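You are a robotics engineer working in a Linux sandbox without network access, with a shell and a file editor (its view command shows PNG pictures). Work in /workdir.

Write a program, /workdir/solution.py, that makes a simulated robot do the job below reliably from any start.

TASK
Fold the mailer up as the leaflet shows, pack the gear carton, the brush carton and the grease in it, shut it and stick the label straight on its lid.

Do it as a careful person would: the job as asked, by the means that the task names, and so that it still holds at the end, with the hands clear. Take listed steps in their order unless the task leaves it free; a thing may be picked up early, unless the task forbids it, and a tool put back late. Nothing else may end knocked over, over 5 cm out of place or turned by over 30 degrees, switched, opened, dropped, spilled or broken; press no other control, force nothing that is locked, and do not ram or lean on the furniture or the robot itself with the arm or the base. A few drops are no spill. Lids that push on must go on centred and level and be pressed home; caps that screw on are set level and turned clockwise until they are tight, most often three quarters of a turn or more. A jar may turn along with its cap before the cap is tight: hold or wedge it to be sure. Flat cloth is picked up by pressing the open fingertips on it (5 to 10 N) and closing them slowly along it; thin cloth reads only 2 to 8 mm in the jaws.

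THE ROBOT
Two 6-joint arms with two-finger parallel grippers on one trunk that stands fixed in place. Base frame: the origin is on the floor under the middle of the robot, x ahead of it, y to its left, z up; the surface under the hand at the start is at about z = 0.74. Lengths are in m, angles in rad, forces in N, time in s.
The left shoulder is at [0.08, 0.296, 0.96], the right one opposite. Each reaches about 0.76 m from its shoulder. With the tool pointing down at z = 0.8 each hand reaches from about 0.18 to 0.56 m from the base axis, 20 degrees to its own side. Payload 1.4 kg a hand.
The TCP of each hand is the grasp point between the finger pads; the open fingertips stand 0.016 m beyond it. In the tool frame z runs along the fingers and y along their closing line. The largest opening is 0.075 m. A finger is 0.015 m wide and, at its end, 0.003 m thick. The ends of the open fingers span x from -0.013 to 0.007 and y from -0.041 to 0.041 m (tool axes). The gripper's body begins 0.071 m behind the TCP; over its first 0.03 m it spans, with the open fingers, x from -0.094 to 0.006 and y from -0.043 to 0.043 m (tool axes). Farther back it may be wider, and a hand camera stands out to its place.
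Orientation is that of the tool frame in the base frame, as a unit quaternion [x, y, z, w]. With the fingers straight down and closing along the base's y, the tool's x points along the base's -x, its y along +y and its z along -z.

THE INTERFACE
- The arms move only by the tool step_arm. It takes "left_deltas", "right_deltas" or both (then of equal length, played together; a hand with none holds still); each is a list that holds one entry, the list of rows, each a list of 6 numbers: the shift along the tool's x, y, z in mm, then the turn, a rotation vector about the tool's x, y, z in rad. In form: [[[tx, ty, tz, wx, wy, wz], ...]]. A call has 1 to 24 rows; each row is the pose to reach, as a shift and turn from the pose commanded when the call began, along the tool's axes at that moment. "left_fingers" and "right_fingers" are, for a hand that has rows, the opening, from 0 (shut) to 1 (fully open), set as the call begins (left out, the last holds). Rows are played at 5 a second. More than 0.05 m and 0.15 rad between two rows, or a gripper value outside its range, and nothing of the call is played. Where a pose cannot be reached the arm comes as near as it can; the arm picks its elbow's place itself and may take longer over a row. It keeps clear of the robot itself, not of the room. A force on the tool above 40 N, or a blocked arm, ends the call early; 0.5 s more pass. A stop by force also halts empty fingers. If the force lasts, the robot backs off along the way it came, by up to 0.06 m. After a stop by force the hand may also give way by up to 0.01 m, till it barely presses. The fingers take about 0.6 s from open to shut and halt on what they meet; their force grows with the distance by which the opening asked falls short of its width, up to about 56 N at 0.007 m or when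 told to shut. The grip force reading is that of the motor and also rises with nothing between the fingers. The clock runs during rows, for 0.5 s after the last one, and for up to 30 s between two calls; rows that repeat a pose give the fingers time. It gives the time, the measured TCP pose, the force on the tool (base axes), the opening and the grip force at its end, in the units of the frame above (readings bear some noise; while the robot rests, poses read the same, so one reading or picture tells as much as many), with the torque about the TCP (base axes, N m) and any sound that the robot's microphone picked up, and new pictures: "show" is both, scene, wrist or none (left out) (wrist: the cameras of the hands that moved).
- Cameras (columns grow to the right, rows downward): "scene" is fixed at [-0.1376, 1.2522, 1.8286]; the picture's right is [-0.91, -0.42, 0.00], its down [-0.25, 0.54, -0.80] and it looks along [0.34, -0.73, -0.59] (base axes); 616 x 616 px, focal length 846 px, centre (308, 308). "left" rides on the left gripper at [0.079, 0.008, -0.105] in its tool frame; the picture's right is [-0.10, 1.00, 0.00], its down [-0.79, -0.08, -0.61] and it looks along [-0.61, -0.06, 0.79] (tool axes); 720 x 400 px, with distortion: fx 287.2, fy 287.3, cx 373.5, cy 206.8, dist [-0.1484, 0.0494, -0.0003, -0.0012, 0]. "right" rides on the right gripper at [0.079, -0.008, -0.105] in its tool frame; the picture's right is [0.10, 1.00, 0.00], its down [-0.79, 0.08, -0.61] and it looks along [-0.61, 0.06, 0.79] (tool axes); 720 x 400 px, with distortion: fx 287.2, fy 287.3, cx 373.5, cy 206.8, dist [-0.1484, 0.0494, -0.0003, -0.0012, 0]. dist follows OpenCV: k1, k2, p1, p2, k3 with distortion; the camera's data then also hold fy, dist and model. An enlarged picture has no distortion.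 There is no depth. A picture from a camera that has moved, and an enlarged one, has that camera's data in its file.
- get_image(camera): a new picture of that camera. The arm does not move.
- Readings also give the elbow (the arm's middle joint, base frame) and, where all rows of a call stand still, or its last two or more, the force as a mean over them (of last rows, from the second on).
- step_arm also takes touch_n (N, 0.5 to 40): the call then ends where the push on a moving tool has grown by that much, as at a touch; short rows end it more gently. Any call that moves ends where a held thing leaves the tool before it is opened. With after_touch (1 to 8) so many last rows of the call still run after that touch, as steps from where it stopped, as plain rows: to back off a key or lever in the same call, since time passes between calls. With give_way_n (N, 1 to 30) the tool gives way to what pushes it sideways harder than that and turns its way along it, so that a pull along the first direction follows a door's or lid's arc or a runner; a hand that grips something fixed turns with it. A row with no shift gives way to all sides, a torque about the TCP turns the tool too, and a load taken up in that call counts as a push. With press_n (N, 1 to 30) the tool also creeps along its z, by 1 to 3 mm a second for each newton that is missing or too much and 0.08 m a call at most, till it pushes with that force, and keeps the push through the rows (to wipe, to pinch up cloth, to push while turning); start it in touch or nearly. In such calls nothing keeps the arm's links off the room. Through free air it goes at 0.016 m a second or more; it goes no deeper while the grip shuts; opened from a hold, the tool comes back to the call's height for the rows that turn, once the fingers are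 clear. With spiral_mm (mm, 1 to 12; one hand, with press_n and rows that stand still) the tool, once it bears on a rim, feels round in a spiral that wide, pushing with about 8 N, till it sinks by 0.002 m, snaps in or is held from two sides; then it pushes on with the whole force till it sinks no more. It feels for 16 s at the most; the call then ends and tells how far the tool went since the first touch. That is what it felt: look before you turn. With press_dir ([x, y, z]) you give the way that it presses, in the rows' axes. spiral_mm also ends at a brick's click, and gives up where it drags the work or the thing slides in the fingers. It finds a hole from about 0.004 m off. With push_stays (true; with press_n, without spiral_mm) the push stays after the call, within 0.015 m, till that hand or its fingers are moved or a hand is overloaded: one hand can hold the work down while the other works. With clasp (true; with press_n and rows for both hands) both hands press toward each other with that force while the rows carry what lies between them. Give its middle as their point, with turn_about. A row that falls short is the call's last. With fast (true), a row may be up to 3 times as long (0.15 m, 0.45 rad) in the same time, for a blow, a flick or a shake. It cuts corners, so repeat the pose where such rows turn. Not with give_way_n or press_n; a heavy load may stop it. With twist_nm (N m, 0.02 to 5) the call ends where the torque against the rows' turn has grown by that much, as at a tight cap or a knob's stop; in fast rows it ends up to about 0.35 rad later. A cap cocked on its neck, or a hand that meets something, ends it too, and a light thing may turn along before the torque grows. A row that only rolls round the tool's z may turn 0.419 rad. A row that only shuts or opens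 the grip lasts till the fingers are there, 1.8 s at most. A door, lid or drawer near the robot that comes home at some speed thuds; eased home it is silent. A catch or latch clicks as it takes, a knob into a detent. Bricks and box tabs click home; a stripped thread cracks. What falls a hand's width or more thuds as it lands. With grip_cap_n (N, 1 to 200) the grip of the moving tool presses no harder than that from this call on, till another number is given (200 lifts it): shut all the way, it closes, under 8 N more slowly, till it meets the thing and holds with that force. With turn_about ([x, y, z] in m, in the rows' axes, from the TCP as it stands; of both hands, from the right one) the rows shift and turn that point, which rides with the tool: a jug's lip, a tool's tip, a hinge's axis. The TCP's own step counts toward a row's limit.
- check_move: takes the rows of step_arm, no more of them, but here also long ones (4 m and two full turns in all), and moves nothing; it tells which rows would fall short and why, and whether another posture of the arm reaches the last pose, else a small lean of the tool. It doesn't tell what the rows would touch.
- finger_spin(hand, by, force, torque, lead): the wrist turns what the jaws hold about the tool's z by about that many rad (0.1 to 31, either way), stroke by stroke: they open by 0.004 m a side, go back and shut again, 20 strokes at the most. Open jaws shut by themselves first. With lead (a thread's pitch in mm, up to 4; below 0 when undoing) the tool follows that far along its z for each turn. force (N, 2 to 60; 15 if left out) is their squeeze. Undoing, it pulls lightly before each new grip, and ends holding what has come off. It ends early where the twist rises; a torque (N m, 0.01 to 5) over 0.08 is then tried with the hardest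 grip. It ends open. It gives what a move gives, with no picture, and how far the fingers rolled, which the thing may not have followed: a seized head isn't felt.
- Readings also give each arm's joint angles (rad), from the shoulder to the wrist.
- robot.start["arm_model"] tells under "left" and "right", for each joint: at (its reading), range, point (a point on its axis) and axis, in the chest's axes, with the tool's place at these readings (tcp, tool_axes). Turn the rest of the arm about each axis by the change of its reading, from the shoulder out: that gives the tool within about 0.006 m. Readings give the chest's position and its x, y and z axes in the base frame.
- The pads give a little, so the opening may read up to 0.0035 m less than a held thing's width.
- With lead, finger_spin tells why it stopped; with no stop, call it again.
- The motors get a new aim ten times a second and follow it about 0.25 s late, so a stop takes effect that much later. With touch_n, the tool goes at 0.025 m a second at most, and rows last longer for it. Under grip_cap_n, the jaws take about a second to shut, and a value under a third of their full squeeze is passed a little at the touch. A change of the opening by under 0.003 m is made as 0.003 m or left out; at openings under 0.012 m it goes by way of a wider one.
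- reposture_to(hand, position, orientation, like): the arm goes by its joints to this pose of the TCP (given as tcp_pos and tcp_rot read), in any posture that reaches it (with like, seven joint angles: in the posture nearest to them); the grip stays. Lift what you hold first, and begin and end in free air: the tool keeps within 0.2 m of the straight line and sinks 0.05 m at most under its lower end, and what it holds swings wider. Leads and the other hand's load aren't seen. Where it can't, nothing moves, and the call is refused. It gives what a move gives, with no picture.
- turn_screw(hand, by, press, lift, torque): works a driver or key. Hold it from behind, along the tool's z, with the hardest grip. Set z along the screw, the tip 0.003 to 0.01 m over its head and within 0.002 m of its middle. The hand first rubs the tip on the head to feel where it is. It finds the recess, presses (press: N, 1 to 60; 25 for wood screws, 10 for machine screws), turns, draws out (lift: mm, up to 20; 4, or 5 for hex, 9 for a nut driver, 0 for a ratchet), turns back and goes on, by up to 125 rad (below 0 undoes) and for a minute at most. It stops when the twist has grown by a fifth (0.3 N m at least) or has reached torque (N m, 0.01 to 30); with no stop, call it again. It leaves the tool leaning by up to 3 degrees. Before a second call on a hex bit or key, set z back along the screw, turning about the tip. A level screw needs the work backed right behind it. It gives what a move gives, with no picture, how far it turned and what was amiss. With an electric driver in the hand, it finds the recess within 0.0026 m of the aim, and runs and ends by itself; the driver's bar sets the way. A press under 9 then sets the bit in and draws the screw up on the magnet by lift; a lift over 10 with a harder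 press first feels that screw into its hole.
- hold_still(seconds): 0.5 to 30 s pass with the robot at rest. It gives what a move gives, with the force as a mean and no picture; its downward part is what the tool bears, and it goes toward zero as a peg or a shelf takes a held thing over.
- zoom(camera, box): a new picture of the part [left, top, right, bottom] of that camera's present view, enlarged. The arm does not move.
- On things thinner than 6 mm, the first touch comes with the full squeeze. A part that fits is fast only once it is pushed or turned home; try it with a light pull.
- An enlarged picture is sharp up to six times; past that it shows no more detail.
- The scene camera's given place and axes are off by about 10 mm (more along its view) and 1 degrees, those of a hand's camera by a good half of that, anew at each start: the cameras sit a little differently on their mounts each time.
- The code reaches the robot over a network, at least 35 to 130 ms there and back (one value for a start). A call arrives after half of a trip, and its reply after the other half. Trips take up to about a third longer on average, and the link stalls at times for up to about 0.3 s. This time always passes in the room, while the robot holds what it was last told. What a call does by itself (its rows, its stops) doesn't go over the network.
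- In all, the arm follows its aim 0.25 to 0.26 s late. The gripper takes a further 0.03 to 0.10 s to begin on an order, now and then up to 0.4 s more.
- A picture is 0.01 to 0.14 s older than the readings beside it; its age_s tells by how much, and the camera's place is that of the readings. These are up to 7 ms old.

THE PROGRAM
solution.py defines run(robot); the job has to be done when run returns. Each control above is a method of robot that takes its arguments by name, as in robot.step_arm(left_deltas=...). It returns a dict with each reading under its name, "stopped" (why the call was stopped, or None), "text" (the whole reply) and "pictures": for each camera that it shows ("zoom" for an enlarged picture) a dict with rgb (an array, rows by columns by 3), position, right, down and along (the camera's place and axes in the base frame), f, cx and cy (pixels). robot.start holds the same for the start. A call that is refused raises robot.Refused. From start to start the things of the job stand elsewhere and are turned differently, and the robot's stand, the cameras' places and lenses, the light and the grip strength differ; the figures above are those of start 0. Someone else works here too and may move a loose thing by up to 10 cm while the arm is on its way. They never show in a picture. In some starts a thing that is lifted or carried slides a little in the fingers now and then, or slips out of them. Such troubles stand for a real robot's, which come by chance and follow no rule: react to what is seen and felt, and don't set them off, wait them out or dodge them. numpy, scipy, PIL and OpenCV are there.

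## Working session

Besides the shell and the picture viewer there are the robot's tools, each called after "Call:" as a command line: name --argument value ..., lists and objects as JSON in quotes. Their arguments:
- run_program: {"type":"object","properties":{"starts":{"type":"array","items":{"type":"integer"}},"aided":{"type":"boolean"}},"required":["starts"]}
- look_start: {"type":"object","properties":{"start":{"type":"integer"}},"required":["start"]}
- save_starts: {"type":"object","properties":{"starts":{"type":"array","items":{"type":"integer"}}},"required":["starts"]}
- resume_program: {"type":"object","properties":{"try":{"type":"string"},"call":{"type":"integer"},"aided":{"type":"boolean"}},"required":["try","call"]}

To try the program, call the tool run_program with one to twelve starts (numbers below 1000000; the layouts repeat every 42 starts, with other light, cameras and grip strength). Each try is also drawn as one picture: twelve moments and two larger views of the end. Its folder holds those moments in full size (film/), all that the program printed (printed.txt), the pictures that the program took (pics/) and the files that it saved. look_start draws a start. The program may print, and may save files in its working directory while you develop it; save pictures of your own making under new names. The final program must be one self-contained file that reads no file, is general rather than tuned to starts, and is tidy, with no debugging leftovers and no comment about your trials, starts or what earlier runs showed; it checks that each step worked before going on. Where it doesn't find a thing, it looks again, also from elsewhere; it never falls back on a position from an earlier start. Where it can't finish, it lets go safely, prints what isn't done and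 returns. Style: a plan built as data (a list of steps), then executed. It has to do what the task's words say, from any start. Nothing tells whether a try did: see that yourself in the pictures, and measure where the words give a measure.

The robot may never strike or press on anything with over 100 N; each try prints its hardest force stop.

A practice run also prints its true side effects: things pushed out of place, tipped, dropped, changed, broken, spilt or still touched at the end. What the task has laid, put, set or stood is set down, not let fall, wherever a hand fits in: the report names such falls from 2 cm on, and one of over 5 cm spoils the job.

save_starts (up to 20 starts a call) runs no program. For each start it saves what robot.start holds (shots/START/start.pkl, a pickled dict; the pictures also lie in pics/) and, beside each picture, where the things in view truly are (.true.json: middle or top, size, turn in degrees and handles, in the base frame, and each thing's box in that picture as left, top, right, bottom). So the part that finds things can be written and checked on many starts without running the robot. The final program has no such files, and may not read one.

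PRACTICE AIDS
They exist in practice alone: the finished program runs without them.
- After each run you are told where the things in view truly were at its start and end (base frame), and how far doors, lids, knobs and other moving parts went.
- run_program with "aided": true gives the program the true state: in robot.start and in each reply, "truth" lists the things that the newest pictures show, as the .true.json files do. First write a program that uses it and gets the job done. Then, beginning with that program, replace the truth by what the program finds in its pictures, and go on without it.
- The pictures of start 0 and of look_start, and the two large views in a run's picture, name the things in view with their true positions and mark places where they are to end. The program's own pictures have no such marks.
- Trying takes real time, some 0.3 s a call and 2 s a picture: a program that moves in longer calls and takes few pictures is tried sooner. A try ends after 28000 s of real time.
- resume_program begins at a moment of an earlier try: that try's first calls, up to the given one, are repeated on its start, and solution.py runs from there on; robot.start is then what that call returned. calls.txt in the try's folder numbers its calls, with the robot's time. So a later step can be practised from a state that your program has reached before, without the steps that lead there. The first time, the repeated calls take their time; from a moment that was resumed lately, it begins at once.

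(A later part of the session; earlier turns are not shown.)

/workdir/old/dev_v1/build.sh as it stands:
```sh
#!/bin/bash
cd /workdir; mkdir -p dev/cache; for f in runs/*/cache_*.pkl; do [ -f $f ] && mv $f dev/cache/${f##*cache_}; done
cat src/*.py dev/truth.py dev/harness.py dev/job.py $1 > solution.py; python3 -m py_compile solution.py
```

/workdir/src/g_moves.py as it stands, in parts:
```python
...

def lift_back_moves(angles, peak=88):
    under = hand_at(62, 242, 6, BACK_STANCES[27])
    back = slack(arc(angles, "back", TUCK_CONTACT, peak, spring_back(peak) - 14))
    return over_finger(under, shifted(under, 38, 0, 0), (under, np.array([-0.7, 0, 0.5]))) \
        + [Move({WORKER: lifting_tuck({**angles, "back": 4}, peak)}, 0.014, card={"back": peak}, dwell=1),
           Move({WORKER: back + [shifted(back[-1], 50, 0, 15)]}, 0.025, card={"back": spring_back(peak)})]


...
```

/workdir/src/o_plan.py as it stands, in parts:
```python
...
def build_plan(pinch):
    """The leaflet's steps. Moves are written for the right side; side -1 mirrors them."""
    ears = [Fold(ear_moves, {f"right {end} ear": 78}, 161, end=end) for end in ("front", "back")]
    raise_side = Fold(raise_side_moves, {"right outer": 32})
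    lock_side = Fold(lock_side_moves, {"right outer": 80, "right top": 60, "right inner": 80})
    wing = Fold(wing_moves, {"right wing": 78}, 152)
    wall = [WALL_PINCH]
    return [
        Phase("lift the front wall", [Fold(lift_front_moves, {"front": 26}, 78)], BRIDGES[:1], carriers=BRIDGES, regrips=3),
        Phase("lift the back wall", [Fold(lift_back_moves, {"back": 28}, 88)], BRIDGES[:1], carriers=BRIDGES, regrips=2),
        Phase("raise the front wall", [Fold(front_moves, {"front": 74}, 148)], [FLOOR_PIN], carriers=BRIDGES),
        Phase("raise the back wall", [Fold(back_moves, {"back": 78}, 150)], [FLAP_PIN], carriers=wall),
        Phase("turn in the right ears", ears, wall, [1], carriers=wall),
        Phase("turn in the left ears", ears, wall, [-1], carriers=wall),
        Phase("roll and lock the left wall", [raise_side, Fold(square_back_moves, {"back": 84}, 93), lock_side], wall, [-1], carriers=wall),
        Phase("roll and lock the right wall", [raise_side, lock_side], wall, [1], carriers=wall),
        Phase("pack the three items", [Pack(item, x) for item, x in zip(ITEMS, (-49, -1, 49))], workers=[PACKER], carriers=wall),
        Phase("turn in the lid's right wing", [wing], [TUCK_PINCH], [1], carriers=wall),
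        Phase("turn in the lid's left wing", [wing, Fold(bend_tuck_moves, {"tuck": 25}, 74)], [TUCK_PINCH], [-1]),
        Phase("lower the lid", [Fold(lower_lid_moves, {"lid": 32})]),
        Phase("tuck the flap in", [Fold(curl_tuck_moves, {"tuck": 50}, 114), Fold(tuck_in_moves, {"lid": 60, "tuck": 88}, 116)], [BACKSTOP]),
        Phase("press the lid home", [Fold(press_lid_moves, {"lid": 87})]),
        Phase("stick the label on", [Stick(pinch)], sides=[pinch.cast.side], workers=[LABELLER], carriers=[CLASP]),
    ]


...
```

```bash
cd /workdir; cat src/m_job.py; cat dev/harness.py; cat dev/build.sh
```

```text
# ---------------------------------------------------------------- the robot at work

def apart(a, b):
    """How far two poses on the bench differ, a turn counting as its sweep at 0.15 m."""
    return max(np.linalg.norm((a - b)[:2, 3]), 0.15 * abs(wrap(heading(a) - heading(b))))


class Job:
    """What the robot knows of the bench, and its means to look and to act."""

    def __init__(self, robot):
        self.rig = Rig(robot)
        self.scene_view = View(robot.start["pictures"]["scene"])
        self.survey = Survey(self.rig.arms, self.scene_view.frame)
        self.room = Room(self.rig.arms)
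        self.pilot = Pilot(self.rig, self.room, self.scene_view.frame[:3, 3])
        self.berths, self.grip, self.anchor, self.packed = {}, None, None, set()

    # ---- looking

    def camera_pose(self, camera):
        return self.survey.scene if camera == "scene" else self.rig.arms[camera].tip @ self.rig.arms[camera].camera

    def look(self, camera):
        view = self.rig.look(camera)
        view.frame, view.camera = self.camera_pose(camera), camera
        return view

    def zoom(self, points):
        """An enlarged scene picture of these points."""
        side = self.scene_view.rgb.shape[0]
        pixels = np.nan_to_num(self.scene_view.project(points, self.survey.scene))
        half = np.clip(np.ptp(pixels, axis=0).max() / 2 + 12, side / 10, side / 2 - 1)
        middle = np.clip((pixels.min(0) + pixels.max(0)) / 2, half, side - half)
        view = self.rig.zoom("scene", np.r_[middle - half, middle + half])
        view.frame, view.camera = self.survey.scene @ inverse(self.survey.given) @ view.frame, "scene"
        return view

    def look_at(self, name, points, nearest=0.22, farthest=0.36):
        self.fly(name, self.pilot.vantage(name, points, nearest, farthest), 0.0, rest=2)
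        return self.look(name)

    def card_points(self, creases=()):
        """Points on the mailer, more of them on what these creases swing."""
        frames = panel_frames(self.room.angles)
        return np.vstack([apply(self.room.box @ frames[name], CARD_POINTS[name][::24 if name in creases else 90])
                          for name in PANELS])

    def inspect(self, name, creases=()):
        """Measure the mailer, and above all these creases, with a free hand's camera and the others."""
        points = self.card_points(creases)
        views = [self.look_at(name, points), self.zoom(points)]
        self.measure(views + [self.look(holder) for holder in self.holders], creases)

    def notice(self, name, view):
        """Look for an item or the label in a picture, near its last place first."""
        kind, room = KINDS[name], self.room
        last = room.items[name].frame if name in room.items else room.label if name == "label" else None
        place = None if last is None else spot(view, kind, last[:2, 3] - 0.06, last[:2, 3] + 0.06)
        if place is None:
            place = spot(view, kind, (0.18, -0.6), (0.78, 0.6))
        if place is None:
            return False
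        if name == "label":
            place = place @ flat_pose(0, 0, np.pi * (place[0, 1] < 0))
            room.label = place @ pose([0, -LABEL_LENGTH / 2, kind.size[2]])
            room.feeder = Thing(place @ pose([0, 0.0425, 0]), (0.12, 0.118, 0.075))
        else:
            turned = 0.0 if last is None else heading(last) - heading(place)
            turned = turned if kind.ring is not None else np.pi * round(turned / np.pi)
            room.items[name] = Thing(place @ flat_pose(0, 0, turned), kind.size)
        return True

    def find(self, name):
        """Search for an item or the label with a hand's camera, all over the bench if need be."""
        hand = LABELLER if name == "label" else PACKER
        side = self.rig.arms[hand].side
        known = self.room.label if name == "label" else self.room.items[name].frame if name in self.room.items else None
        places = [(x, y * side, BENCH + 0.03) for y in (0.4, 0.15, -0.1) for x in (0.32, 0.56)]
        for place in ([] if known is None else [known[:3, 3]] * 2) + places:
            with suppress(Failed):
                if self.notice(name, self.look_at(hand, place + _disc(140, 0)[::2], 0.25, 0.42)):
                    return
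        raise Failed(f"the {name} is nowhere to be seen")

    # ---- moving

    @property
    def holders(self):
        return [self.grip.cast.hand(role) for role in self.grip.hold.roles] if self.grip else []

    def park(self, name):
        if name not in self.berths:
            self.berths[name] = self.pilot.berth(name)
        if np.abs(self.rig.arms[name].aim - self.berths[name]).max() > 0.05:
            self.pilot.fly(name, self.berths[name], 0.0, rest=0)

    def make_way(self, name, tips):
        """Park the other hand if it is idle and in the way of these poses."""
        other = other_hand(name)
        q = self.rig.arms[name].linkage.joints(np.array(tips))
        if other not in self.holders and (ball_gaps(self.pilot.bulk(name, q, 0.04), self.pilot.bulk(other)) < 0.03).any():
            self.park(other)

    def fly(self, name, goal, width=None, rest=0):
        self.make_way(name, [blend(self.rig.arms[name].aim, goal, 0.5), goal])
        self.pilot.fly(name, goal, width, rest)

    def play(self, moves, frame=None):
        """Play moves given in a frame: the box's unless told otherwise, and for a hand that holds, its anchor."""
        frame, clicks = self.room.box if frame is None else frame, self.rig.clicks
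        frames = {name: self.anchor if name in self.holders else frame for name in HANDS}
        movers = [name for name in HANDS if any(name in move.paths for move in moves)]
        if len(movers) == 1:
            self.make_way(movers[0], [frames[movers[0]] @ tip for move in moves for tip, _ in move.paths[movers[0]]])
        arrived = set(self.holders)
        for move in moves:
            if move.clicks and self.rig.clicks >= clicks + move.clicks:
                continue
            paths = {name: [(frames[name] @ tip, frames[name][:3, :3] @ push) for tip, push in path]
                     for name, path in move.paths.items()}
            for name in [name for name in paths if name not in arrived]:
                arrived.add(name)
                if np.abs(self.rig.arms[name].aim - paths[name][0][0]).max() > 0.05:
                    self.pilot.fly(name, paths[name][0][0], move.fingers.get(name))
            self.rig.move(paths, move.pace, move.fingers, **move.options)
            self.room.angles = {**self.room.angles, **move.card}
            for name, path in paths.items():
                self.verify(name, move, *path[-1])
                if move.taps:
                    frames[name] = self.room.box = self.feel(name, path[-1][0], move.taps) @ frames[name]
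            if move.dwell:
                self.rig.wait(move.dwell)

    def verify(self, name, move, tip, push):
        arm = self.rig.arms[name]
        if move.exact:
            self.rig.settle(name, tip, push)
        if move.firm and np.linalg.norm((arm.aim - arm.tip)[:3, 3]) > 0.012:
            raise Failed(f"the {name} hand slid off")
        if move.span and not move.span[0] < arm.width < move.span[1]:
            raise Failed(f"the {name} hand has no proper grip")

    def feel(self, name, over, offsets):
        """Tap the card at these offsets ahead of a pose till the fingertips sink into slots; returns the shift to there."""
        arm, heights = self.rig.arms[name], []
        for offset in offsets:
            shift = pose(-unit(over[:3, 0] * [1, 1, 0]) * offset * MM)
            down = raised(shift @ over, -3)
            self.rig.move({name: [shift @ over, shift @ over, down, (down, press(4))]}, 0.005, rest=2)
            heights.append(arm.tip[2, 3])
            if heights[-1] < np.median(heights[:-1] or heights) - 1 * MM:
                return shift
            self.rig.move({name: [down, shift @ over]}, 0.005, rest=0)
        raise Failed(f"the {name} hand doesn't find the slots")

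    def take(self, grip):
        """Take a hold of the mailer, after a last look from just above."""
        if grip == self.grip:
            return
        self.leave()
        if grip.hold is None:
            return
        holder = grip.cast.hand(HOLDER)
        for _ in range(3):
            seen = self.room.box
            moves = grip.cast.moves(grip.hold.take(grip.cast.angles(self.room.angles)))
            self.fly(holder, seen @ moves[0].paths[holder][0][0], 0.0, rest=2)
            self.measure([self.look(holder), self.zoom(self.card_points())], ())
            if apart(seen, self.room.box) < 0.015:
                break
        self.play(moves)
        self.grip, self.anchor = grip, self.room.box

    def leave(self):
        if self.grip:
            self.play(self.grip.cast.moves(self.grip.hold.leave(self.grip.cast.angles(self.room.angles))))
            self.grip = None

    def carry(self, leg):
        """Take the mailer along a leg of its route, and correct what it then is off by."""
        cast, hold = leg.grip
        self.take(leg.grip)
        if WORKER not in hold.roles:
            self.park(cast.worker)
        for boxes in (leg.boxes[1:], leg.boxes[-1:]):
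            mirror = MIRROR if cast.side < 0 else np.eye(4)
            shifts = [inverse(self.anchor) @ box @ inverse(self.room.box) @ self.anchor for box in boxes]
            self.play(cast.moves([hold.carry([mirror @ shift @ mirror for shift in shifts])]))
            self.anchor, self.room.box = self.anchor @ shifts[-1], boxes[-1]
            self.play(cast.moves(hold.take(self.room.angles)[-1:]))
            if WORKER in hold.roles:
                self.leave()
            self.inspect(cast.worker)
            if self.grip is None or apart(self.room.box, boxes[-1]) < 0.006:
                break

    def pick_up(self, name, choose):
        """Hover over an item till it is seen to lie still, then lift it. Choose gives a grasp and what goes with it."""
        for _ in range(4):
            planned, (grasp, *rest) = self.room.items[name].frame, choose()
            self.play(Cast(PACKER, 1).moves([hover_move(*grasp)]), planned)
            if not self.notice(name, self.look(PACKER)):
                self.find(name)
            elif apart(planned, self.room.items[name].frame) < 0.02:
                self.play(Cast(PACKER, 1).moves(pick_moves(*grasp)), self.room.items[name].frame)
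                self.pilot.loads[PACKER] = ITEM_LOAD
                del self.room.items[name]
                return grasp, *rest
        raise Failed(f"the {name} doesn't lie where it was seen")

    def set_aside(self, name, box, angles, sweeps):
        self.leave()
        grasp, place = self.pick_up(name, partial(side_place, self.room, name, box, angles, sweeps))
        self.play(Cast(PACKER, 1).moves(put_moves(*grasp, 35)), place)
        self.pilot.loads[PACKER], self.room.items[name] = NO_LOAD, Thing(place, KINDS[name].size)

    def let_go(self):
        """Take the load off both hands, open those that grip and lift them clear."""
        for name in sorted(HANDS, key=lambda name: name in self.holders):
            arm = self.rig.arms[name]
            self.pilot.loads[name] = NO_LOAD
            if self.pilot.gaps(name, arm.posture[None], arm.width)[0] < 0.02:
                width = min(arm.width + 0.018, 0.075) if arm.width > 0.0005 else 0.0
                with suppress(Failed):
                    self.rig.move({name: arm.tip}, fingers={name: width}, grip_cap_n=200, rest=2)
                way = unit(UP - arm.aim[:3, 2])
                for _ in range(3):
                    with suppress(Failed):
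                        self.rig.move({name: pose(0.025 * way) @ arm.aim}, 0.013, rest=0)
        self.grip = None

import sys,types,time,io,traceback,hashlib
SINGLES=['FLOOR_PIN','FLAP_PIN','WALL_PINCH','TUCK_PINCH','BACKSTOP','CLASP','NO_PUSH','NO_LOAD']
def _singles(): return {**{n:globals()[n] for n in SINGLES},'B0':BRIDGES[0],'B1':BRIDGES[1]}
class Pk(pickle.Pickler):
    def persistent_id(s,o):
        if isinstance(o,Spy): return 'spy'
        if isinstance(o,(type,types.FunctionType)) and globals().get(o.__name__) is o: return 'g:'+o.__name__
        for n,v in s.singles.items():
            if v is o: return n
class Upk(pickle.Unpickler):
    def persistent_load(s,k): return globals().get('SPY') if k=='spy' else globals()[k[2:]] if k[:2]=='g:' else _singles()[k]
def dump(o,path):
    with open(path,'wb') as f: p=Pk(f); p.singles=_singles(); p.dump(o)
def load(path): return Upk(open(path,'rb')).load()
def say(*a):
    with open('log.txt','a') as f: print(*a,file=f)
def short(k): return ''.join(w[0] for w in k.split()) if ' ' in k else k
def fmt(v,d=0): return '['+' '.join(f'{x:.{d}f}' for x in v)+']'
class Spy:
    def __init__(s,robot,n=0):
        s._r=robot; s.n=n; s.start=robot.start; s.Refused=robot.Refused; s.truth={}; s.pics=0; s.seen(robot.start)
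    def seen(s,r):
        s.now={t['name']:t for t in r.get('truth',[])}; s.truth.update(s.now); s.t=r.get('t',getattr(s,'t',0))
    def __getattr__(s,name):
        def call(**kw):
            if time.time()-T0>REAL_LIMIT: raise KeyboardInterrupt
            r=getattr(s._r,name)(**kw); s.n+=1; s.seen(r); s.pics+=name in('zoom','get_image')
            if r.get('stopped'): say('   !!',s.n,r['stopped'][:90])
            for line in r['text'].split('\n'):
                if 'sound' in line or 'heard' in line or 'click' in line or 'thud' in line or 'reach' in line: say('   >>',s.n,line[:120])
            return r
        return call
    def angles(s): return {NAMES[k]:t['now'] for k,t in s.truth.items() if k in NAMES}
def tbox(job,th=None):
    th=SPY.truth if th is None else th
    if 'mailer' not in th: return None
    keep={n:t for n,t in SPY.now.items() if n=='mailer' or NAMES.get(n) in('front','back','left outer','right outer')}
    T=true_box(keep) if len(keep)>=3 and 'mailer' in keep else flat_pose(*th['mailer']['centre'][:2],th['mailer']['yaw']*DEG,0.7414)
    T=getattr(job,'gauge',np.eye(4))@T; T[2,3]=BENCH+CARD/2; return T
def pos(T): return fmt([T[0,3]*1e3,T[1,3]*1e3,wrap(heading(T)+np.pi/2)/DEG])
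def off(A,B): D=inverse(A)@B; return fmt(np.r_[D[:2,3]*1e3,heading(D)/DEG],1)
def wrap_method(cls,name,before=None,after=None):
    old=getattr(cls,name)
    def new(s,*a,**k):
        if before: before(s,*a,**k)
        r=old(s,*a,**k)
        if after: after(s,r,*a,**k)
        return r
    setattr(cls,name,new)
def tag_view(rig,view,*a,**k): view.call=SPY.n; view.truth=dict(SPY.now)
wrap_method(Rig,'look',after=tag_view); wrap_method(Rig,'zoom',after=tag_view)
EXPECT={}
def angle_text(a,ref=None):
    return ' '.join(f'{short(k)}={v:.0f}' for k,v in a.items() if abs(v-EXPECT.get(k,0))>1.5)
def log_verify(job,name,move,tip,push):
    if 'DRY' in globals(): return
    a=job.rig.arms[name]; B=job.room.box; t=''
    if SPY.now:
        now={NAMES[k]:v['now'] for k,v in SPY.now.items() if k in NAMES}; t=angle_text(now); EXPECT.update({k:v for k,v in now.items() if abs(v-EXPECT.get(k,0))>1.5})
        if 'mailer' in SPY.now: t+=' box'+off(B,tbox(job))+(f" tilt {SPY.now['mailer'].get('tilt')}" if SPY.now['mailer'].get('tilt') else '')
    say('     .',SPY.n,name[0].upper(),fmt(apply(inverse(B),a.tip[:3,3])*1e3+[0,0,1.4]),'m'+fmt(B[:3,:3].T@(a.aim-a.tip)[:3,3]*1e3),'F'+fmt(B[:3,:3].T@a.force),f'w{a.width*1e3:.1f}',t)
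wrap_method(Job,'verify',before=log_verify)
def record(job,kind,views,**more):
    if 'DRY' in globals(): return
    rec=dict(kind=kind,n=SPY.n,views=[dict(call=v.call,camera=v.camera,frame=v.frame,truth=v.truth) for v in views],box=job.room.box,angles=dict(job.room.angles),
        balls={h:job.pilot.bulk(h)[0] for h in HANDS},tips={h:a.tip for h,a in job.rig.arms.items()},widths={h:a.width for h,a in job.rig.arms.items()},
        tbox=tbox(job),tangles=SPY.angles(),gauge=getattr(job,'gauge',None),holders=job.holders,phase=PHASE[0],items={k:v.frame for k,v in job.room.items.items()},label=job.room.label,**more)
    with open('records.pkl','ab') as f: pickle.dump(rec,f)
PHASE=['']
REAL={n:getattr(Job,n,None) for n in('measure','check_packed','study_label')}
def measure(job,views,creases):
    if 'DRY' in globals(): return
    record(job,'measure',views,creases=list(creases)); before=job.room.box
    if REAL['measure'] and MODE!='stub':
        t0=time.process_time(); REAL['measure'](job,views,creases); text=f'{time.process_time()-t0:.1f}s '
        if SPY.truth:
            ta=SPY.angles(); text+='err'+off(tbox(job),job.room.box)+' '+' '.join(f'{short(k)}={v:.0f}({ta[k]:.0f})' for k,v in job.room.angles.items() if k in ta and (abs(v-ta[k])>3 or k in creases))
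        else: text+=' '.join(f'{short(k)}={v:.0f}' for k,v in job.room.angles.items() if k in creases)
    else:
        job.room.box=tbox(job); job.room.angles={**job.room.angles,**SPY.angles()}; text=' '.join(f'{short(k)}={job.room.angles[k]:.0f}' for k in creases)
    say('   measure',[v.call for v in views],pos(job.room.box),'moved'+off(before,job.room.box),text)
Job.measure=measure
if not REAL['check_packed']:
    def check_packed(job,item):
        pts=apply(job.room.box,_cuboid(160,100,20)); record(job,'packed',[job.look_at(PACKER,pts,0.2,0.3),job.zoom(pts)],item=item); job.packed.add(item)
        t=SPY.truth.get(item)
        if t: say('   packed',item,fmt(apply(inverse(tbox(job)),apply(job.gauge,t['centre']))*1e3),t.get('tilt'))
    Job.check_packed=check_packed
if not REAL['study_label']:
    def study_label(job):
        tip=job.rig.arms[LABELLER].tip; record(job,'label',[job.look(LABELLER),job.zoom(tip[:3,3]+_cuboid(150,150,0))]); say('   label',SPY.truth.get('label'))
    Job.study_label=study_label
def describe(grip): return f"{grip.cast.worker[0].upper()}{grip.cast.side:+d} {type(grip.hold).__name__ if grip.hold else '-'}"
def log_route(f,r):
    say(f'   route {time.process_time()-f.t0:.1f}s from',pos(f.job.room.box))
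    for ph,st in list(zip(f.plan,f.stops))[:ROUTE_LINES[0]]: say('       ',ph.title[:30].ljust(30),describe(st.grip),pos(st.box),f'{st.rehearsal.margins(f.job.room,st.box[None])[0]*1e3:.0f}',[describe(l.grip)+f' {len(l.boxes)}' for l in st.legs] or '')
    ROUTE_LINES[0]=3
ROUTE_LINES=[20]
wrap_method(Foreman,'route',before=lambda f:setattr(f,'t0',time.process_time()),after=log_route)
def checkpoint(f):
    title=f.plan[0].title
    if title!=PHASE[0]:
        PHASE[0]=title; say(f'## {title} | call {SPY.n} t {SPY.t:.0f} pics {SPY.pics} cpu {time.process_time():.0f} real {time.time()-T0:.0f}')
        if STOP_AT and title.startswith(STOP_AT): raise KeyboardInterrupt
        if 'DRY' not in globals() and SAVE:
            for st in f.stops:
                for r in [st.rehearsal]+[l.rehearsal for l in st.legs]: r.fields={}
            rp=f.job.rig.reply; f.job.rig.reply=None; dump((f.job,f.stops,len(f.plan),SPY.n,SPY.truth),f'ck_{SPY.n}.pkl'); f.job.rig.reply=rp
wrap_method(Foreman,'arrive',before=checkpoint)
wrap_method(Job,'take',before=lambda j,g:g!=j.grip and g.hold and say('  take',describe(g),SPY.n))
wrap_method(Job,'carry',before=lambda j,l:say('  carry to',pos(l.boxes[-1]),SPY.n))
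wrap_method(Job,'set_aside',before=lambda j,n,*a:say('  set aside',n,SPY.n),after=lambda j,r,n,*a:say('  put at',pos(j.room.items[n].frame)))
wrap_method(Job,'feel',after=lambda j,r,*a:say('   felt',fmt(r[:3,3]*1e3,1),SPY.n))
_jf=Arm.joints_for
def jf(s,tip,near):
    q,m=_jf(s,tip,near)
    if m<0.03: say('   reach',s.name,round(m,3),fmt(q,2),'near',fmt(near,2),'ideal',fmt(s.linkage.joints(tip[None])[0],2),'err',fmt(s.errors[:6],2))
    return q,m
Arm.joints_for=jf
wrap_method(Job,'let_go',before=lambda j:say('  let go',SPY.n))
def log_notice(j,r,name,view):
    t=view.truth.get(name); T=j.room.label@pose([0,0.04,0]) if name=='label' and r else j.room.items[name].frame if r else None
    say('   notice',name,view.call,r and pos(T),off(j.gauge@flat_pose(*t['centre'][:2],t['yaw']*DEG),T) if r and t and hasattr(j,'gauge') else '')
wrap_method(Job,'notice',after=log_notice)
for c_ in(Fold,Pack,Stick): wrap_method(c_,'perform',before=lambda s,j,g,a:say('  do',getattr(getattr(s,'script',None),'__name__',getattr(s,'item','label')),getattr(s,'fixed','') or '',describe(g),'try',a,SPY.n))
_print=print
def print(*a,**k):
    if 'file' in k: return _print(*a,**k)
    say('!!!!',*a); _print(str(a[0])[:120]); SETBACKS[0]-=1
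    if SETBACKS[0]<=0: raise KeyboardInterrupt
_get_ready=get_ready
def get_ready(job):
    if RESUME: return
    key=hashlib.md5(np.array(SPY.start['pictures']['scene']['position']).tobytes()).hexdigest()[:8]+'.pkl' if CACHE else ''
    if CACHE and os.path.exists('/workdir/dev/cache/'+key):
        old=load('/workdir/dev/cache/'+key)
        for h,a in job.rig.arms.items(): a.mount=old.rig.arms[h].mount; a.set_errors(old.rig.arms[h].errors); a.resync()
        job.survey.__dict__.update({**old.survey.__dict__,'arms':job.rig.arms}); job.room.__dict__.update({**old.room.__dict__,'arms':job.rig.arms})
        job.pilot.ceiling=BENCH+0.06
        for h in HANDS: job.park(h)
        job.pilot.ceiling=BENCH; job.look('scene')
    else:
        _get_ready(job)
        if CACHE: rp=job.rig.reply; job.rig.reply=None; dump(job,'cache_'+key); job.rig.reply=rp
    if SPY.truth: job.gauge=job.room.box@inverse(true_box(SPY.truth)); say('gauge',off(true_box(SPY.truth),job.room.box))
    r=job.room; say('edge',round(r.edge,3),'leaflet',pos(r.leaflet.frame),r.leaflet.size.round(2),'pinch',label_pinch_for(r))
_run=run; _Job=Job; _Foreman=Foreman; RESUME=None; STOP_AT=None; SAVE=True; MODE='stub'; CK=None
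def run(robot):
    global SPY,T0,RESUME
    SPY=Spy(robot); T0=time.time()
    if robot.start['t']>0:
        job,stops,count,SPY.n,truth=RESUME=load(CK); SPY.truth={**truth,**SPY.truth}; job.rig.reply=robot.start
        for h,a in job.rig.arms.items(): assert np.abs(a.read[:3,3]-robot.start[h+'_tcp_pos']).max()<0.002 or 'text' in robot.start,'wrong call'
        _Job.__new__=staticmethod(lambda cls,*a:job); _Job.__init__=lambda s,r:None
        def init(s,job,plan): s.job,s.plan,s.stops=job,list(plan)[-count:],(stops if KEEP_ROUTE else [])
        _Foreman.__init__=init
    try: _run(SPY)
    except KeyboardInterrupt: pass
    except Exception: say(traceback.format_exc()); raise
    finally: say(f'## end call {SPY.n} t {SPY.t:.0f} pics {SPY.pics} cpu {time.process_time():.0f} real {time.time()-T0:.0f}')
KEEP_ROUTE=True; CACHE=False; REAL_LIMIT=1e9; SETBACKS=[99]
#!/bin/bash
# usage: dev/build.sh ['python settings'] [file]
cd /workdir; for f in runs/*/cache_*.pkl; do [ -f $f ] && mv $f dev/cache/${f##*cache_}; done
cat src/*.py dev/truth.py dev/harness.py $2 > solution.py; echo "$1" >> solution.py; python3 -m py_compile solution.py
```

```bash
cd /workdir; cat src/b_card.py src/c_view.py; sed -n 1,118p src/a_math.py | grep -n "^def \|^class \|^[A-Z_]* ="
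```

```text
# ---------------------------------------------------------------- the mailer's cutting pattern
# Box frame: x to the box's right, y from its front to its back, z up, origin in the middle of the floor panel.

CARD = 2.8 * MM
HALF_LENGTH, HALF_DEPTH, WALL = 93.2, 56.5, 58.0


def _mirror(points, sx=1, sy=1):
    points = [(sx * x, sy * y) for x, y in points]
    return points if sx * sy > 0 else points[::-1]


def _symmetric(right_half):
    return right_half + _mirror(right_half, sx=-1)


def _pattern():
    """name: (parent, point on the crease, crease axis, outline), in mm, outlines anticlockwise."""
    notch = [(9.3 * np.sin(a), -113.9 + 9.3 * np.cos(a)) for a in np.linspace(0.15, np.pi / 2, 5)]
    ear = [(90, 59.4), (136.8, 59.4), (141, 63.6), (141, 96.4), (116.6, 110.3), (90, 112)]
    outer = [(93.2, -56.5), (97.5, -57.5), (151.3, -57.5), (151.3, 57.5), (97.5, 57.5), (93.2, 56.5)]
    top = [(151.3, -53.5), (158.1, -53.2), (158.1, 53.2), (151.3, 53.5)]
    tabs = [(212.3, -50.5), (212.3, -40.2), (215.2, -38.5), (215.2, -20.5), (212.3, -18.6)]
    inner = [(158.1, -53.2)] + tabs + _mirror(tabs, sy=-1) + [(158.1, 53.2)]
    wing = [(82.2, 117.1), (89.2, 118.2), (97.9, 122), (106.3, 128.4), (114.5, 137.8), (122.6, 149.2),
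            (130.5, 163.1), (130.5, 199.9), (82.2, 217.3)]
    tuck = [(77.2, 224.2), (77.2, 253.2), (75.8, 261.9), (70.8, 269.4), (63.7, 274.1), (54.5, 275.5)]
    panels = {
        "floor": (None, None, None, _symmetric([(93.2, -56.5), (93.2, 56.5)])),
        "front": ("floor", (0, -56.5), (-1, 0), _symmetric(notch + [(90, -113.9), (90, -56.5)])),
        "back": ("floor", (0, 56.5), (1, 0), _symmetric([(90, 56.5), (90, 114.5)])),
        "lid": ("back", (0, 114.5), (1, 0), _symmetric([(82.2, 114.5), (82.2, 224.2)])),
        "tuck": ("lid", (0, 224.2), (1, 0), _symmetric(tuck)),
    }
    for s, side in ((1, "right"), (-1, "left")):
        axis = (0, -s)
        panels[side + " front ear"] = ("front", (90 * s, 0), axis, _mirror(ear, s, -1))
        panels[side + " back ear"] = ("back", (90 * s, 0), axis, _mirror(ear, s))
        panels[side + " outer"] = ("floor", (93.2 * s, 0), axis, _mirror(outer, s))
        panels[side + " top"] = (side + " outer", (151.3 * s, 0), axis, _mirror(top, s))
        panels[side + " inner"] = (side + " top", (158.1 * s, 0), axis, _mirror(inner, s))
        panels[side + " wing"] = ("lid", (82.2 * s, 0), axis, _mirror(wing, s))
    return panels


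PANELS = _pattern()
CREASES = [name for name in PANELS if name != "floor"]
SLOTS = [_mirror([(83.8, 17.8), (88.3, 17.8), (88.3, 41.3), (83.8, 41.3)], sx, sy)
         for sx in (1, -1) for sy in (1, -1)]


def panel_frames(angles):
    """For crease angles in degrees: each panel's map from the flat pattern to the box frame."""
    frames = {"floor": np.eye(4)}
    for name in CREASES:
        parent, point, axis, _ = PANELS[name]
        fold = hinge(np.r_[point, 0] * MM, np.r_[axis, 0], np.radians(angles.get(name, 0.0)))
        frames[name] = frames[parent] @ fold
    return frames


def _inside(outline, points):
    """Which of these 2-D points lie within the polygon."""
    a = np.asarray(outline, float)
    b = np.roll(a, -1, 0)
    x, y = points[:, :1], points[:, 1:2]
    rise = np.where(b[:, 1] == a[:, 1], 1e-9, b[:, 1] - a[:, 1])
    crossing = ((a[:, 1] > y) != (b[:, 1] > y)) & (x < a[:, 0] + (y - a[:, 1]) * (b[:, 0] - a[:, 0]) / rise)
    return crossing.sum(1) % 2 == 1


def _edge_samples(outline, spacing):
    """Points along a polygon and their outward normals."""
    a = np.asarray(outline, float)
    points, normals = [], []
    for p, q in zip(a, np.roll(a, -1, 0)):
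        count = int(np.linalg.norm(q - p) / spacing)
        for k in range(count):
            points.append(p + (q - p) * (k + 0.5) / count)
            normals.append(unit([q[1] - p[1], p[0] - q[0]]))
    return np.reshape(points, (-1, 2)), np.reshape(normals, (-1, 2))


def _blank_rim(spacing=4.0):
    """The flat blank's free edges, slots included, on its upper face."""
    points, normals = [], []
    for *_, outline in PANELS.values():
        p, n = _edge_samples(outline, spacing)
        free = ~np.any([_inside(other[3], p + gap * n) for other in PANELS.values() for gap in (1, 4, 7)], 0)
        points.append(p[free])
        normals.append(n[free])
    for slot in SLOTS:
        p, n = _edge_samples(slot, spacing)
        points.append(p)
        normals.append(-n)
    points, normals = np.vstack(points), np.vstack(normals)
    return np.c_[points * MM, np.full(len(points), CARD / 2)], np.c_[normals, np.zeros(len(points))]


RIM_POINTS, RIM_NORMALS = _blank_rim()


def _pattern_map():
    """The flat pattern in cells of 1 mm, holding each panel's number."""
    cells = np.full((600, 600), -1, np.int32)
    for number, (*_, outline) in enumerate(PANELS.values()):
        cv2.fillPoly(cells, [np.round((np.array(outline) + 299.5) * 16).astype(np.int32)], number, shift=4)
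    return cells


PATTERN = _pattern_map()


def card_hides(frames, eye, points, spare=1.0 * MM):
    """Which points lie behind a panel as seen from the eye, and farther than spare from its plane."""
    stack = np.array([frames[name] for name in PANELS])
    axes, origins = stack[:, :3, :3], stack[:, None, :3, 3]
    near, far = (eye - origins) @ axes, (points - origins) @ axes
    through = (near[..., 2] * far[..., 2] < 0) & (np.abs(far[..., 2]) > spare)
    share = near[..., 2:] / np.where(through[..., None], near[..., 2:] - far[..., 2:], 1)
    cells = ((near + share * (far - near))[..., :2] / MM + 300).clip(0, 599).astype(int)
    return (through & (PATTERN[cells[..., 1], cells[..., 0]] == np.arange(len(stack))[:, None])).any(0)


# ---------------------------------------------------------------- pictures

class View:
    """One picture with its lens; frame is the camera's pose (x right, y down, z along)."""

    def __init__(self, picture):
        self.rgb = np.asarray(picture["rgb"])
        self.f = np.array([picture["f"], picture.get("fy", picture["f"])], float)
        self.centre = np.array([picture["cx"], picture["cy"]], float) - 0.5
        self.dist = np.asarray(picture.get("dist", np.zeros(5)), float)
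        u, _, vt = np.linalg.svd(np.array([picture["right"], picture["down"], picture["along"]]).T)
        self.frame = pose(picture["position"], u @ vt)
        self.smooth = cv2.GaussianBlur(self.rgb.astype(np.float32), (0, 0), 0.6)

    def pixels(self, local):
        """Pixels of points given in the camera's axes; nan where the lens can't see them."""
        xy = local[..., :2] / np.maximum(local[..., 2:], 1e-3)
        x, y = xy[..., 0], xy[..., 1]
        r2 = x * x + y * y
        k1, k2, p1, p2, k3 = self.dist
        gain = 1 + r2 * (k1 + r2 * (k2 + r2 * k3))
        bent = np.stack([x * gain + 2 * p1 * x * y + p2 * (r2 + 2 * x * x),
                         y * gain + 2 * p2 * x * y + p1 * (r2 + 2 * y * y)], -1)
        return np.where((local[..., 2:] > 0.02) & (r2[..., None] < 4), bent * self.f + self.centre, np.nan)

    def project(self, points, frame=None):
        return self.pixels(apply(inverse(self.frame if frame is None else frame), points))

    def rays(self, pixels):
        """Directions of these pixels in the camera's axes."""
        lens = np.array([[self.f[0], 0, self.centre[0]], [0, self.f[1], self.centre[1]], [0, 0, 1]])
        stop = (cv2.TERM_CRITERIA_COUNT, 30, 0)
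        xy = cv2.undistortPointsIter(np.reshape(pixels, (-1, 1, 2)).astype(float), lens, self.dist, None, None, stop)
        return np.c_[xy.reshape(-1, 2), np.ones(len(xy))]

    def holds(self, pixels, margin=2):
        rows, columns = self.rgb.shape[:2]
        u, v = np.nan_to_num(pixels[..., 0], nan=-99), np.nan_to_num(pixels[..., 1], nan=-99)
        return (u > margin) & (u < columns - 1 - margin) & (v > margin) & (v < rows - 1 - margin)

    def colours(self, pixels):
        """Colours at a 2-D array of pixels."""
        grid = np.nan_to_num(pixels, nan=-99).astype(np.float32)
        return cv2.remap(self.smooth, grid[..., 0], grid[..., 1], cv2.INTER_LINEAR)


def is_card(rgb):
    r, g, b = np.moveaxis(rgb, -1, 0)
    return (r > 1.03 * g) & (r < 1.6 * g) & (g > 1.08 * b) & (r > 1.22 * b) & (r < 2.6 * b) & (r > 45)


def is_bench(rgb):
    r, g, b = np.moveaxis(rgb, -1, 0)
    return (g > 1.12 * r) & (g > 0.98 * b)


def find_rim(view, frame, reach):
    """Matches of the flat blank's rim for a camera pose in the box frame: points, image normals, found pixels."""
    at = view.project(RIM_POINTS, frame)
    tangent = view.project(RIM_POINTS + np.cross(UP, RIM_NORMALS) * MM, frame) - at
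    seen = view.holds(at, 4) & np.isfinite(tangent).all(1)
    if seen.sum() < 10:
        return np.zeros((0, 3)), np.zeros((0, 2)), np.zeros((0, 2))
    at, tangent = at[seen], unit(tangent[seen])
    normal = np.c_[-tangent[:, 1], tangent[:, 0]]
    steps = np.arange(-reach - 3, reach + 3.01, 0.5)
    strip = view.colours(at[:, None] + steps[None, :, None] * normal[:, None])
    red = strip[..., 0]
    drop = np.zeros_like(red)
    drop[:, 1:-1] = red[:, :-2] - red[:, 2:]
    card, bench = is_card(strip), is_bench(strip)
    fits = np.zeros_like(card)
    fits[:, 6:-6] = card[:, 2:-10] & (bench[:, 10:-2] | bench[:, 12:] | bench[:, 8:-4])
    score = drop * fits * (1 - 0.5 * np.abs(steps) / (reach + 3))
    best = score.argmax(1).clip(1, len(steps) - 2)
    k = np.arange(len(at))
    before, peak, after = drop[k, best - 1], drop[k, best], drop[k, best + 1]
    good = (score[k, best] > 5) & (peak >= before) & (peak >= after)
    offset = steps[best] + 0.25 * (before - after) / np.minimum(before - 2 * peak + after, -1e-3)
    return RIM_POINTS[seen][good], normal[good], (at + offset[:, None] * normal)[good]


def fit_camera(view, frame, reaches=(8, 4, 2, 2)):
    """The camera's pose in the box frame from the flat blank's rim: pose, covariance, quality."""
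    for reach in reaches:
        points, normal, found = find_rim(view, frame, reach)
        if len(points) < 30:
            return frame, None, 0.0
        for _ in range(4):
            def misfit(six):
                return np.nan_to_num(((view.project(points, frame @ nudge(six)) - found) * normal).sum(1))
            r = misfit(np.zeros(6))
            jacobian = np.stack([(misfit(e * 1e-5) - r) / 1e-5 for e in np.eye(6)], 1)
            weighted = jacobian.T / (1 + (r / max(reach / 4, 0.4)) ** 2) / 0.4 ** 2
            damping = np.diag([1e4] * 3 + [1e3] * 3) * reach ** 2
            frame = frame @ nudge(-np.linalg.solve(weighted @ jacobian + damping, weighted @ r))
    return frame, np.linalg.inv(weighted @ jacobian + np.eye(6)), float((np.abs(r) < 0.6).sum())


def top_view(view, frame, z, origin, shape, cell):
    """The picture laid on the level plane at height z; rows run along y, columns along x."""
    rows, columns = np.indices(shape)
    points = np.stack([origin[0] + columns * cell, origin[1] + rows * cell, np.full(shape, z)], -1)
    at = view.project(points, frame)
    return view.colours(at), view.holds(at)


def search_blank(view, frame, keep=3):
    """Likely poses of the flat blank on the bench, best first."""
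    cell, half = 0.008, 42
    origin = np.array([-0.25, -0.75])
    rgb, seen = top_view(view, frame, BENCH, origin, (190, 160), cell)
    card, bench = (is_card(rgb) & seen).astype(np.float32), (is_bench(rgb) & seen).astype(np.float32)
    found = []
    for yaw in np.radians(np.arange(0, 360, 5)):
        shape = np.zeros((2 * half + 1,) * 2, np.uint8)
        for *_, outline in PANELS.values():
            corners = np.array(outline) * MM @ turn(UP * yaw)[:2, :2].T / cell + half
            cv2.fillPoly(shape, [np.round(corners * 16).astype(np.int32)], 1, shift=4)
        ring = cv2.dilate(shape, np.ones((7, 7), np.uint8)) - shape
        score = cv2.matchTemplate(card - bench, shape - ring.astype(np.float32), cv2.TM_CCORR)
        _, top, _, (column, row) = cv2.minMaxLoc(score)
        found.append((top, yaw, origin + (np.array([column, row]) + half) * cell))
    chosen = []
    for top, yaw, place in sorted(found, key=lambda f: -f[0]):
        if top > 300 and all(abs(wrap(yaw - heading(other))) > 0.15 for other in chosen):
            chosen.append(flat_pose(*place, yaw, BENCH + CARD / 2))
    return chosen[:keep]


def lock_on_blank(view, frame, blank=None):
    """Camera pose in the box frame, from a guess of the blank's pose or else by search; None if it isn't seen."""
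    best = (None, None, 0.0)
    if blank is not None:
        best = fit_camera(view, inverse(blank) @ frame, (12, 8, 4, 2, 2))
    if not rim_agrees(view, *best):
        for guess in search_blank(view, frame):
            fit = fit_camera(view, inverse(guess) @ frame, (20, 15, 12, 8, 4, 2, 2))
            best = max(best, fit, key=lambda f: f[2])
    return best[:2] if rim_agrees(view, *best) else None


def rim_agrees(view, frame, covariance, quality):
    """Whether a fit explains nearly all of the rim that is in the open."""
    if covariance is None or quality < 70:
        return False
    inner = view.project(RIM_POINTS - 0.004 * RIM_NORMALS, frame)
    outer = view.project(RIM_POINTS + 0.004 * RIM_NORMALS, frame)
    seen = view.holds(inner) & view.holds(outer)
    inner, outer = view.colours(inner[None])[0], view.colours(outer[None])[0]
    return quality > 0.6 * (seen & (is_card(inner) | is_bench(inner)) & (is_card(outer) | is_bench(outer))).sum()
13:MM = 1e-3
14:HANDS = ("left", "right")
15:UP = np.array([0.0, 0.0, 1.0])
16:BENCH = 0.74
19:def other_hand(name):
25:def turn(vector):
30:def rotvec(matrix):
34:def pose(position=(0, 0, 0), rotation=None):
42:def inverse(frame):
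46:def apply(frame, points):
50:def nudge(six):
55:def twist(frame):
59:def hinge(point, axis, angle):
64:def blend(a, b, share):
69:def unit(vector):
74:def flat_pose(x, y, yaw, z=0.0):
78:def heading(frame):
82:def wrap(angle, period=2 * np.pi):
86:class Chain:
```

```bash
cd /workdir; sed -i 's/def lift_back_moves(angles, peak=88)/def lift_back_moves(angles, peak=65)/' src/g_moves.py; sed -i 's/Fold(lift_back_moves, {"back": 28}, 88)/Fold(lift_back_moves, {"back": 26}, 65)/' src/o_plan.py; dev/build.sh "CACHE=True; SETBACKS=[1]; REAL_LIMIT=1500; STOP_AT='turn in the right ears'"; cat dev/dry.py; (time python3 dev/dry.py 1 "STOP_AT='turn in the right ears'") 2>&1 | tail -5; cat /tmp/dry/1/log.txt | head -60
```

```text
"""kinematic dry run: python3 dev/dry.py START"""
import os,sys; os.environ['OMP_NUM_THREADS']='1'; os.environ['OPENBLAS_NUM_THREADS']='1'
N=int(sys.argv[1]); os.makedirs(f'/tmp/dry/{N}',exist_ok=True); os.chdir(f'/tmp/dry/{N}')
if os.path.exists('log.txt'): os.remove('log.txt')
exec(open('/workdir/dev/rooms.py').read())
exec(compile(open('/workdir/dev/harness.py').read(),'harness','exec'))
ROOM,BLANK,LABEL=true_room(N)
class Fake:
    class Refused(Exception): pass
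    def __init__(s,n):
        s.start=pickle.load(open(f'/workdir/shots/{n}/start.pkl','rb'))
        s.r={k:v for k,v in s.start.items() if k!='pictures'}; s.r['text']=''; s.r['pictures']={}; s.r['stopped']=None
        s.arms={h:Arm(h,s.start) for h in HANDS}; s.T={h:a.read for h,a in s.arms.items()}; s.q={h:a.q for h,a in s.arms.items()}
    def step_arm(s,**k):
        for h in s.T:
            if h+'_deltas' in k:
                rows=np.array(k[h+'_deltas'][0]); assert len(rows)<=24; T0=s.T[h]
                for d in rows:
                    T=T0@nudge(d*[1e-3,1e-3,1e-3,1,1,1]); e=twist(inverse(s.T[h])@T)
                    assert np.linalg.norm(e[:3])<0.05 and np.linalg.norm(e[3:])<0.15,e
                    s.T[h]=T; s.q[h],m=s.arms[h].chain.solve(T,s.q[h])
                    if m<0.02: say('   joint margin',h,m)
                a=JOB.rig.arms[h]; T=a.chain.forward(a.q_aim)[0]
                s.r[h+'_tcp_pos']=T[:3,3].tolist(); s.r[h+'_tcp_rot']=Rotation.from_matrix(T[:3,:3]).as_quat().tolist(); s.r[h+'_joint angles']=np.insert(a.q_aim,2,0).tolist()
                if h+'_fingers' in k: s.r[h+'_gripper_width']=k[h+'_fingers']*0.075
        s.r['t']+=len(rows)*0.2+0.6
        return dict(s.r)
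    def hold_still(s,seconds): s.r['t']+=seconds; return dict(s.r)
    def get_image(s,camera): return dict(text='',pictures={camera:s.start['pictures'][camera]})
    def zoom(s,camera,box): return dict(text='',pictures={'zoom':s.start['pictures'][camera]})
DRY=1
def _get_ready(job):
    global JOB; JOB=job; r=job.room; r.box=BLANK; r.edge,r.leaflet,r.items,r.feeder,r.label=ROOM.edge,ROOM.leaflet,dict(ROOM.items),ROOM.feeder,LABEL
    for h in HANDS: job.park(h)
Job.notice=lambda j,n,v:True
Job.verify=lambda *a:None; Job.feel=lambda *a:np.eye(4)
def cp(job,item): job.look_at(PACKER,apply(job.room.box,_cuboid(160,100,20)),0.2,0.3); job.packed.add(item)
Job.check_packed=cp
Job.study_label=lambda j:None
if len(sys.argv)>2: exec(sys.argv[2])
run(Fake(N))

real	0m46.885s
user	0m45.760s
sys	0m1.116s
edge 0.24 leaflet [789 2 88] [0.15 0.56 0.3 ] pinch Pinch(cast=Cast(worker='right', side=-1), slope=40, skew=0)
## lift the front wall | call 2 t 8 pics 0 cpu 1 real 0
   route 38.9s from [366 -53 -31]
        lift the front wall            L-1 Bridge [366 -73 -46] 20 ['L-1 Bridge 3']
        lift the back wall             R+1 Bridge [366 -73 -46] 20 
        raise the front wall           L-1 Pin [366 -73 -46] 32 
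        raise the back wall            R+1 Pin [366 -73 -46] 38 
        turn in the right ears         R+1 WallPinch [426 -93 -31] 21 ['R+1 WallPinch 4']
        turn in the left ears          L-1 WallPinch [426 -193 7] 25 ['L-1 WallPinch 6']
        roll and lock the left wall    L-1 WallPinch [426 -193 7] 21 
        roll and lock the right wall   R+1 WallPinch [346 -113 22] 34 ['R+1 WallPinch 5']
        pack the three items           L-1 - [346 -113 22] 26 
        turn in the lid's right wing   R+1 TuckPinch [366 -93 -1] 23 ['L-1 WallPinch 4']
        turn in the lid's left wing    L-1 TuckPinch [366 -93 -1] 29 
        lower the lid                  L-1 - [366 -93 -1] 49 
        tuck the flap in               L-1 Backstop [366 -93 -1] 37 
        press the lid home             L-1 - [366 -93 -1] 68 
        stick the label on             R-1 - [406 -73 14] 25 ['L-1 Clasp 3']
  take L-1 Bridge 2
  carry to [366 -73 -46] 10
  do lift_front_moves  L-1 Bridge try 0 16
## lift the back wall | call 32 t 64 pics 8 cpu 42 real 42
  take R+1 Bridge 32
  do lift_back_moves  R+1 Bridge try 0 43
## raise the front wall | call 57 t 116 pics 13 cpu 43 real 43
  take L-1 Pin 57
  do front_moves  L-1 Pin try 0 72
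## raise the back wall | call 85 t 175 pics 18 cpu 45 real 45
  take R+1 Pin 85
  do back_moves  R+1 Pin try 0 95
## turn in the right ears | call 107 t 221 pics 23 cpu 47 real 46
## end call 107 t 221 pics 23 cpu 47 real 46
```

```bash
cd /workdir; dev/build.sh "CACHE=True; SETBACKS=[3]; REAL_LIMIT=2500"
```

```text
(no output)
```

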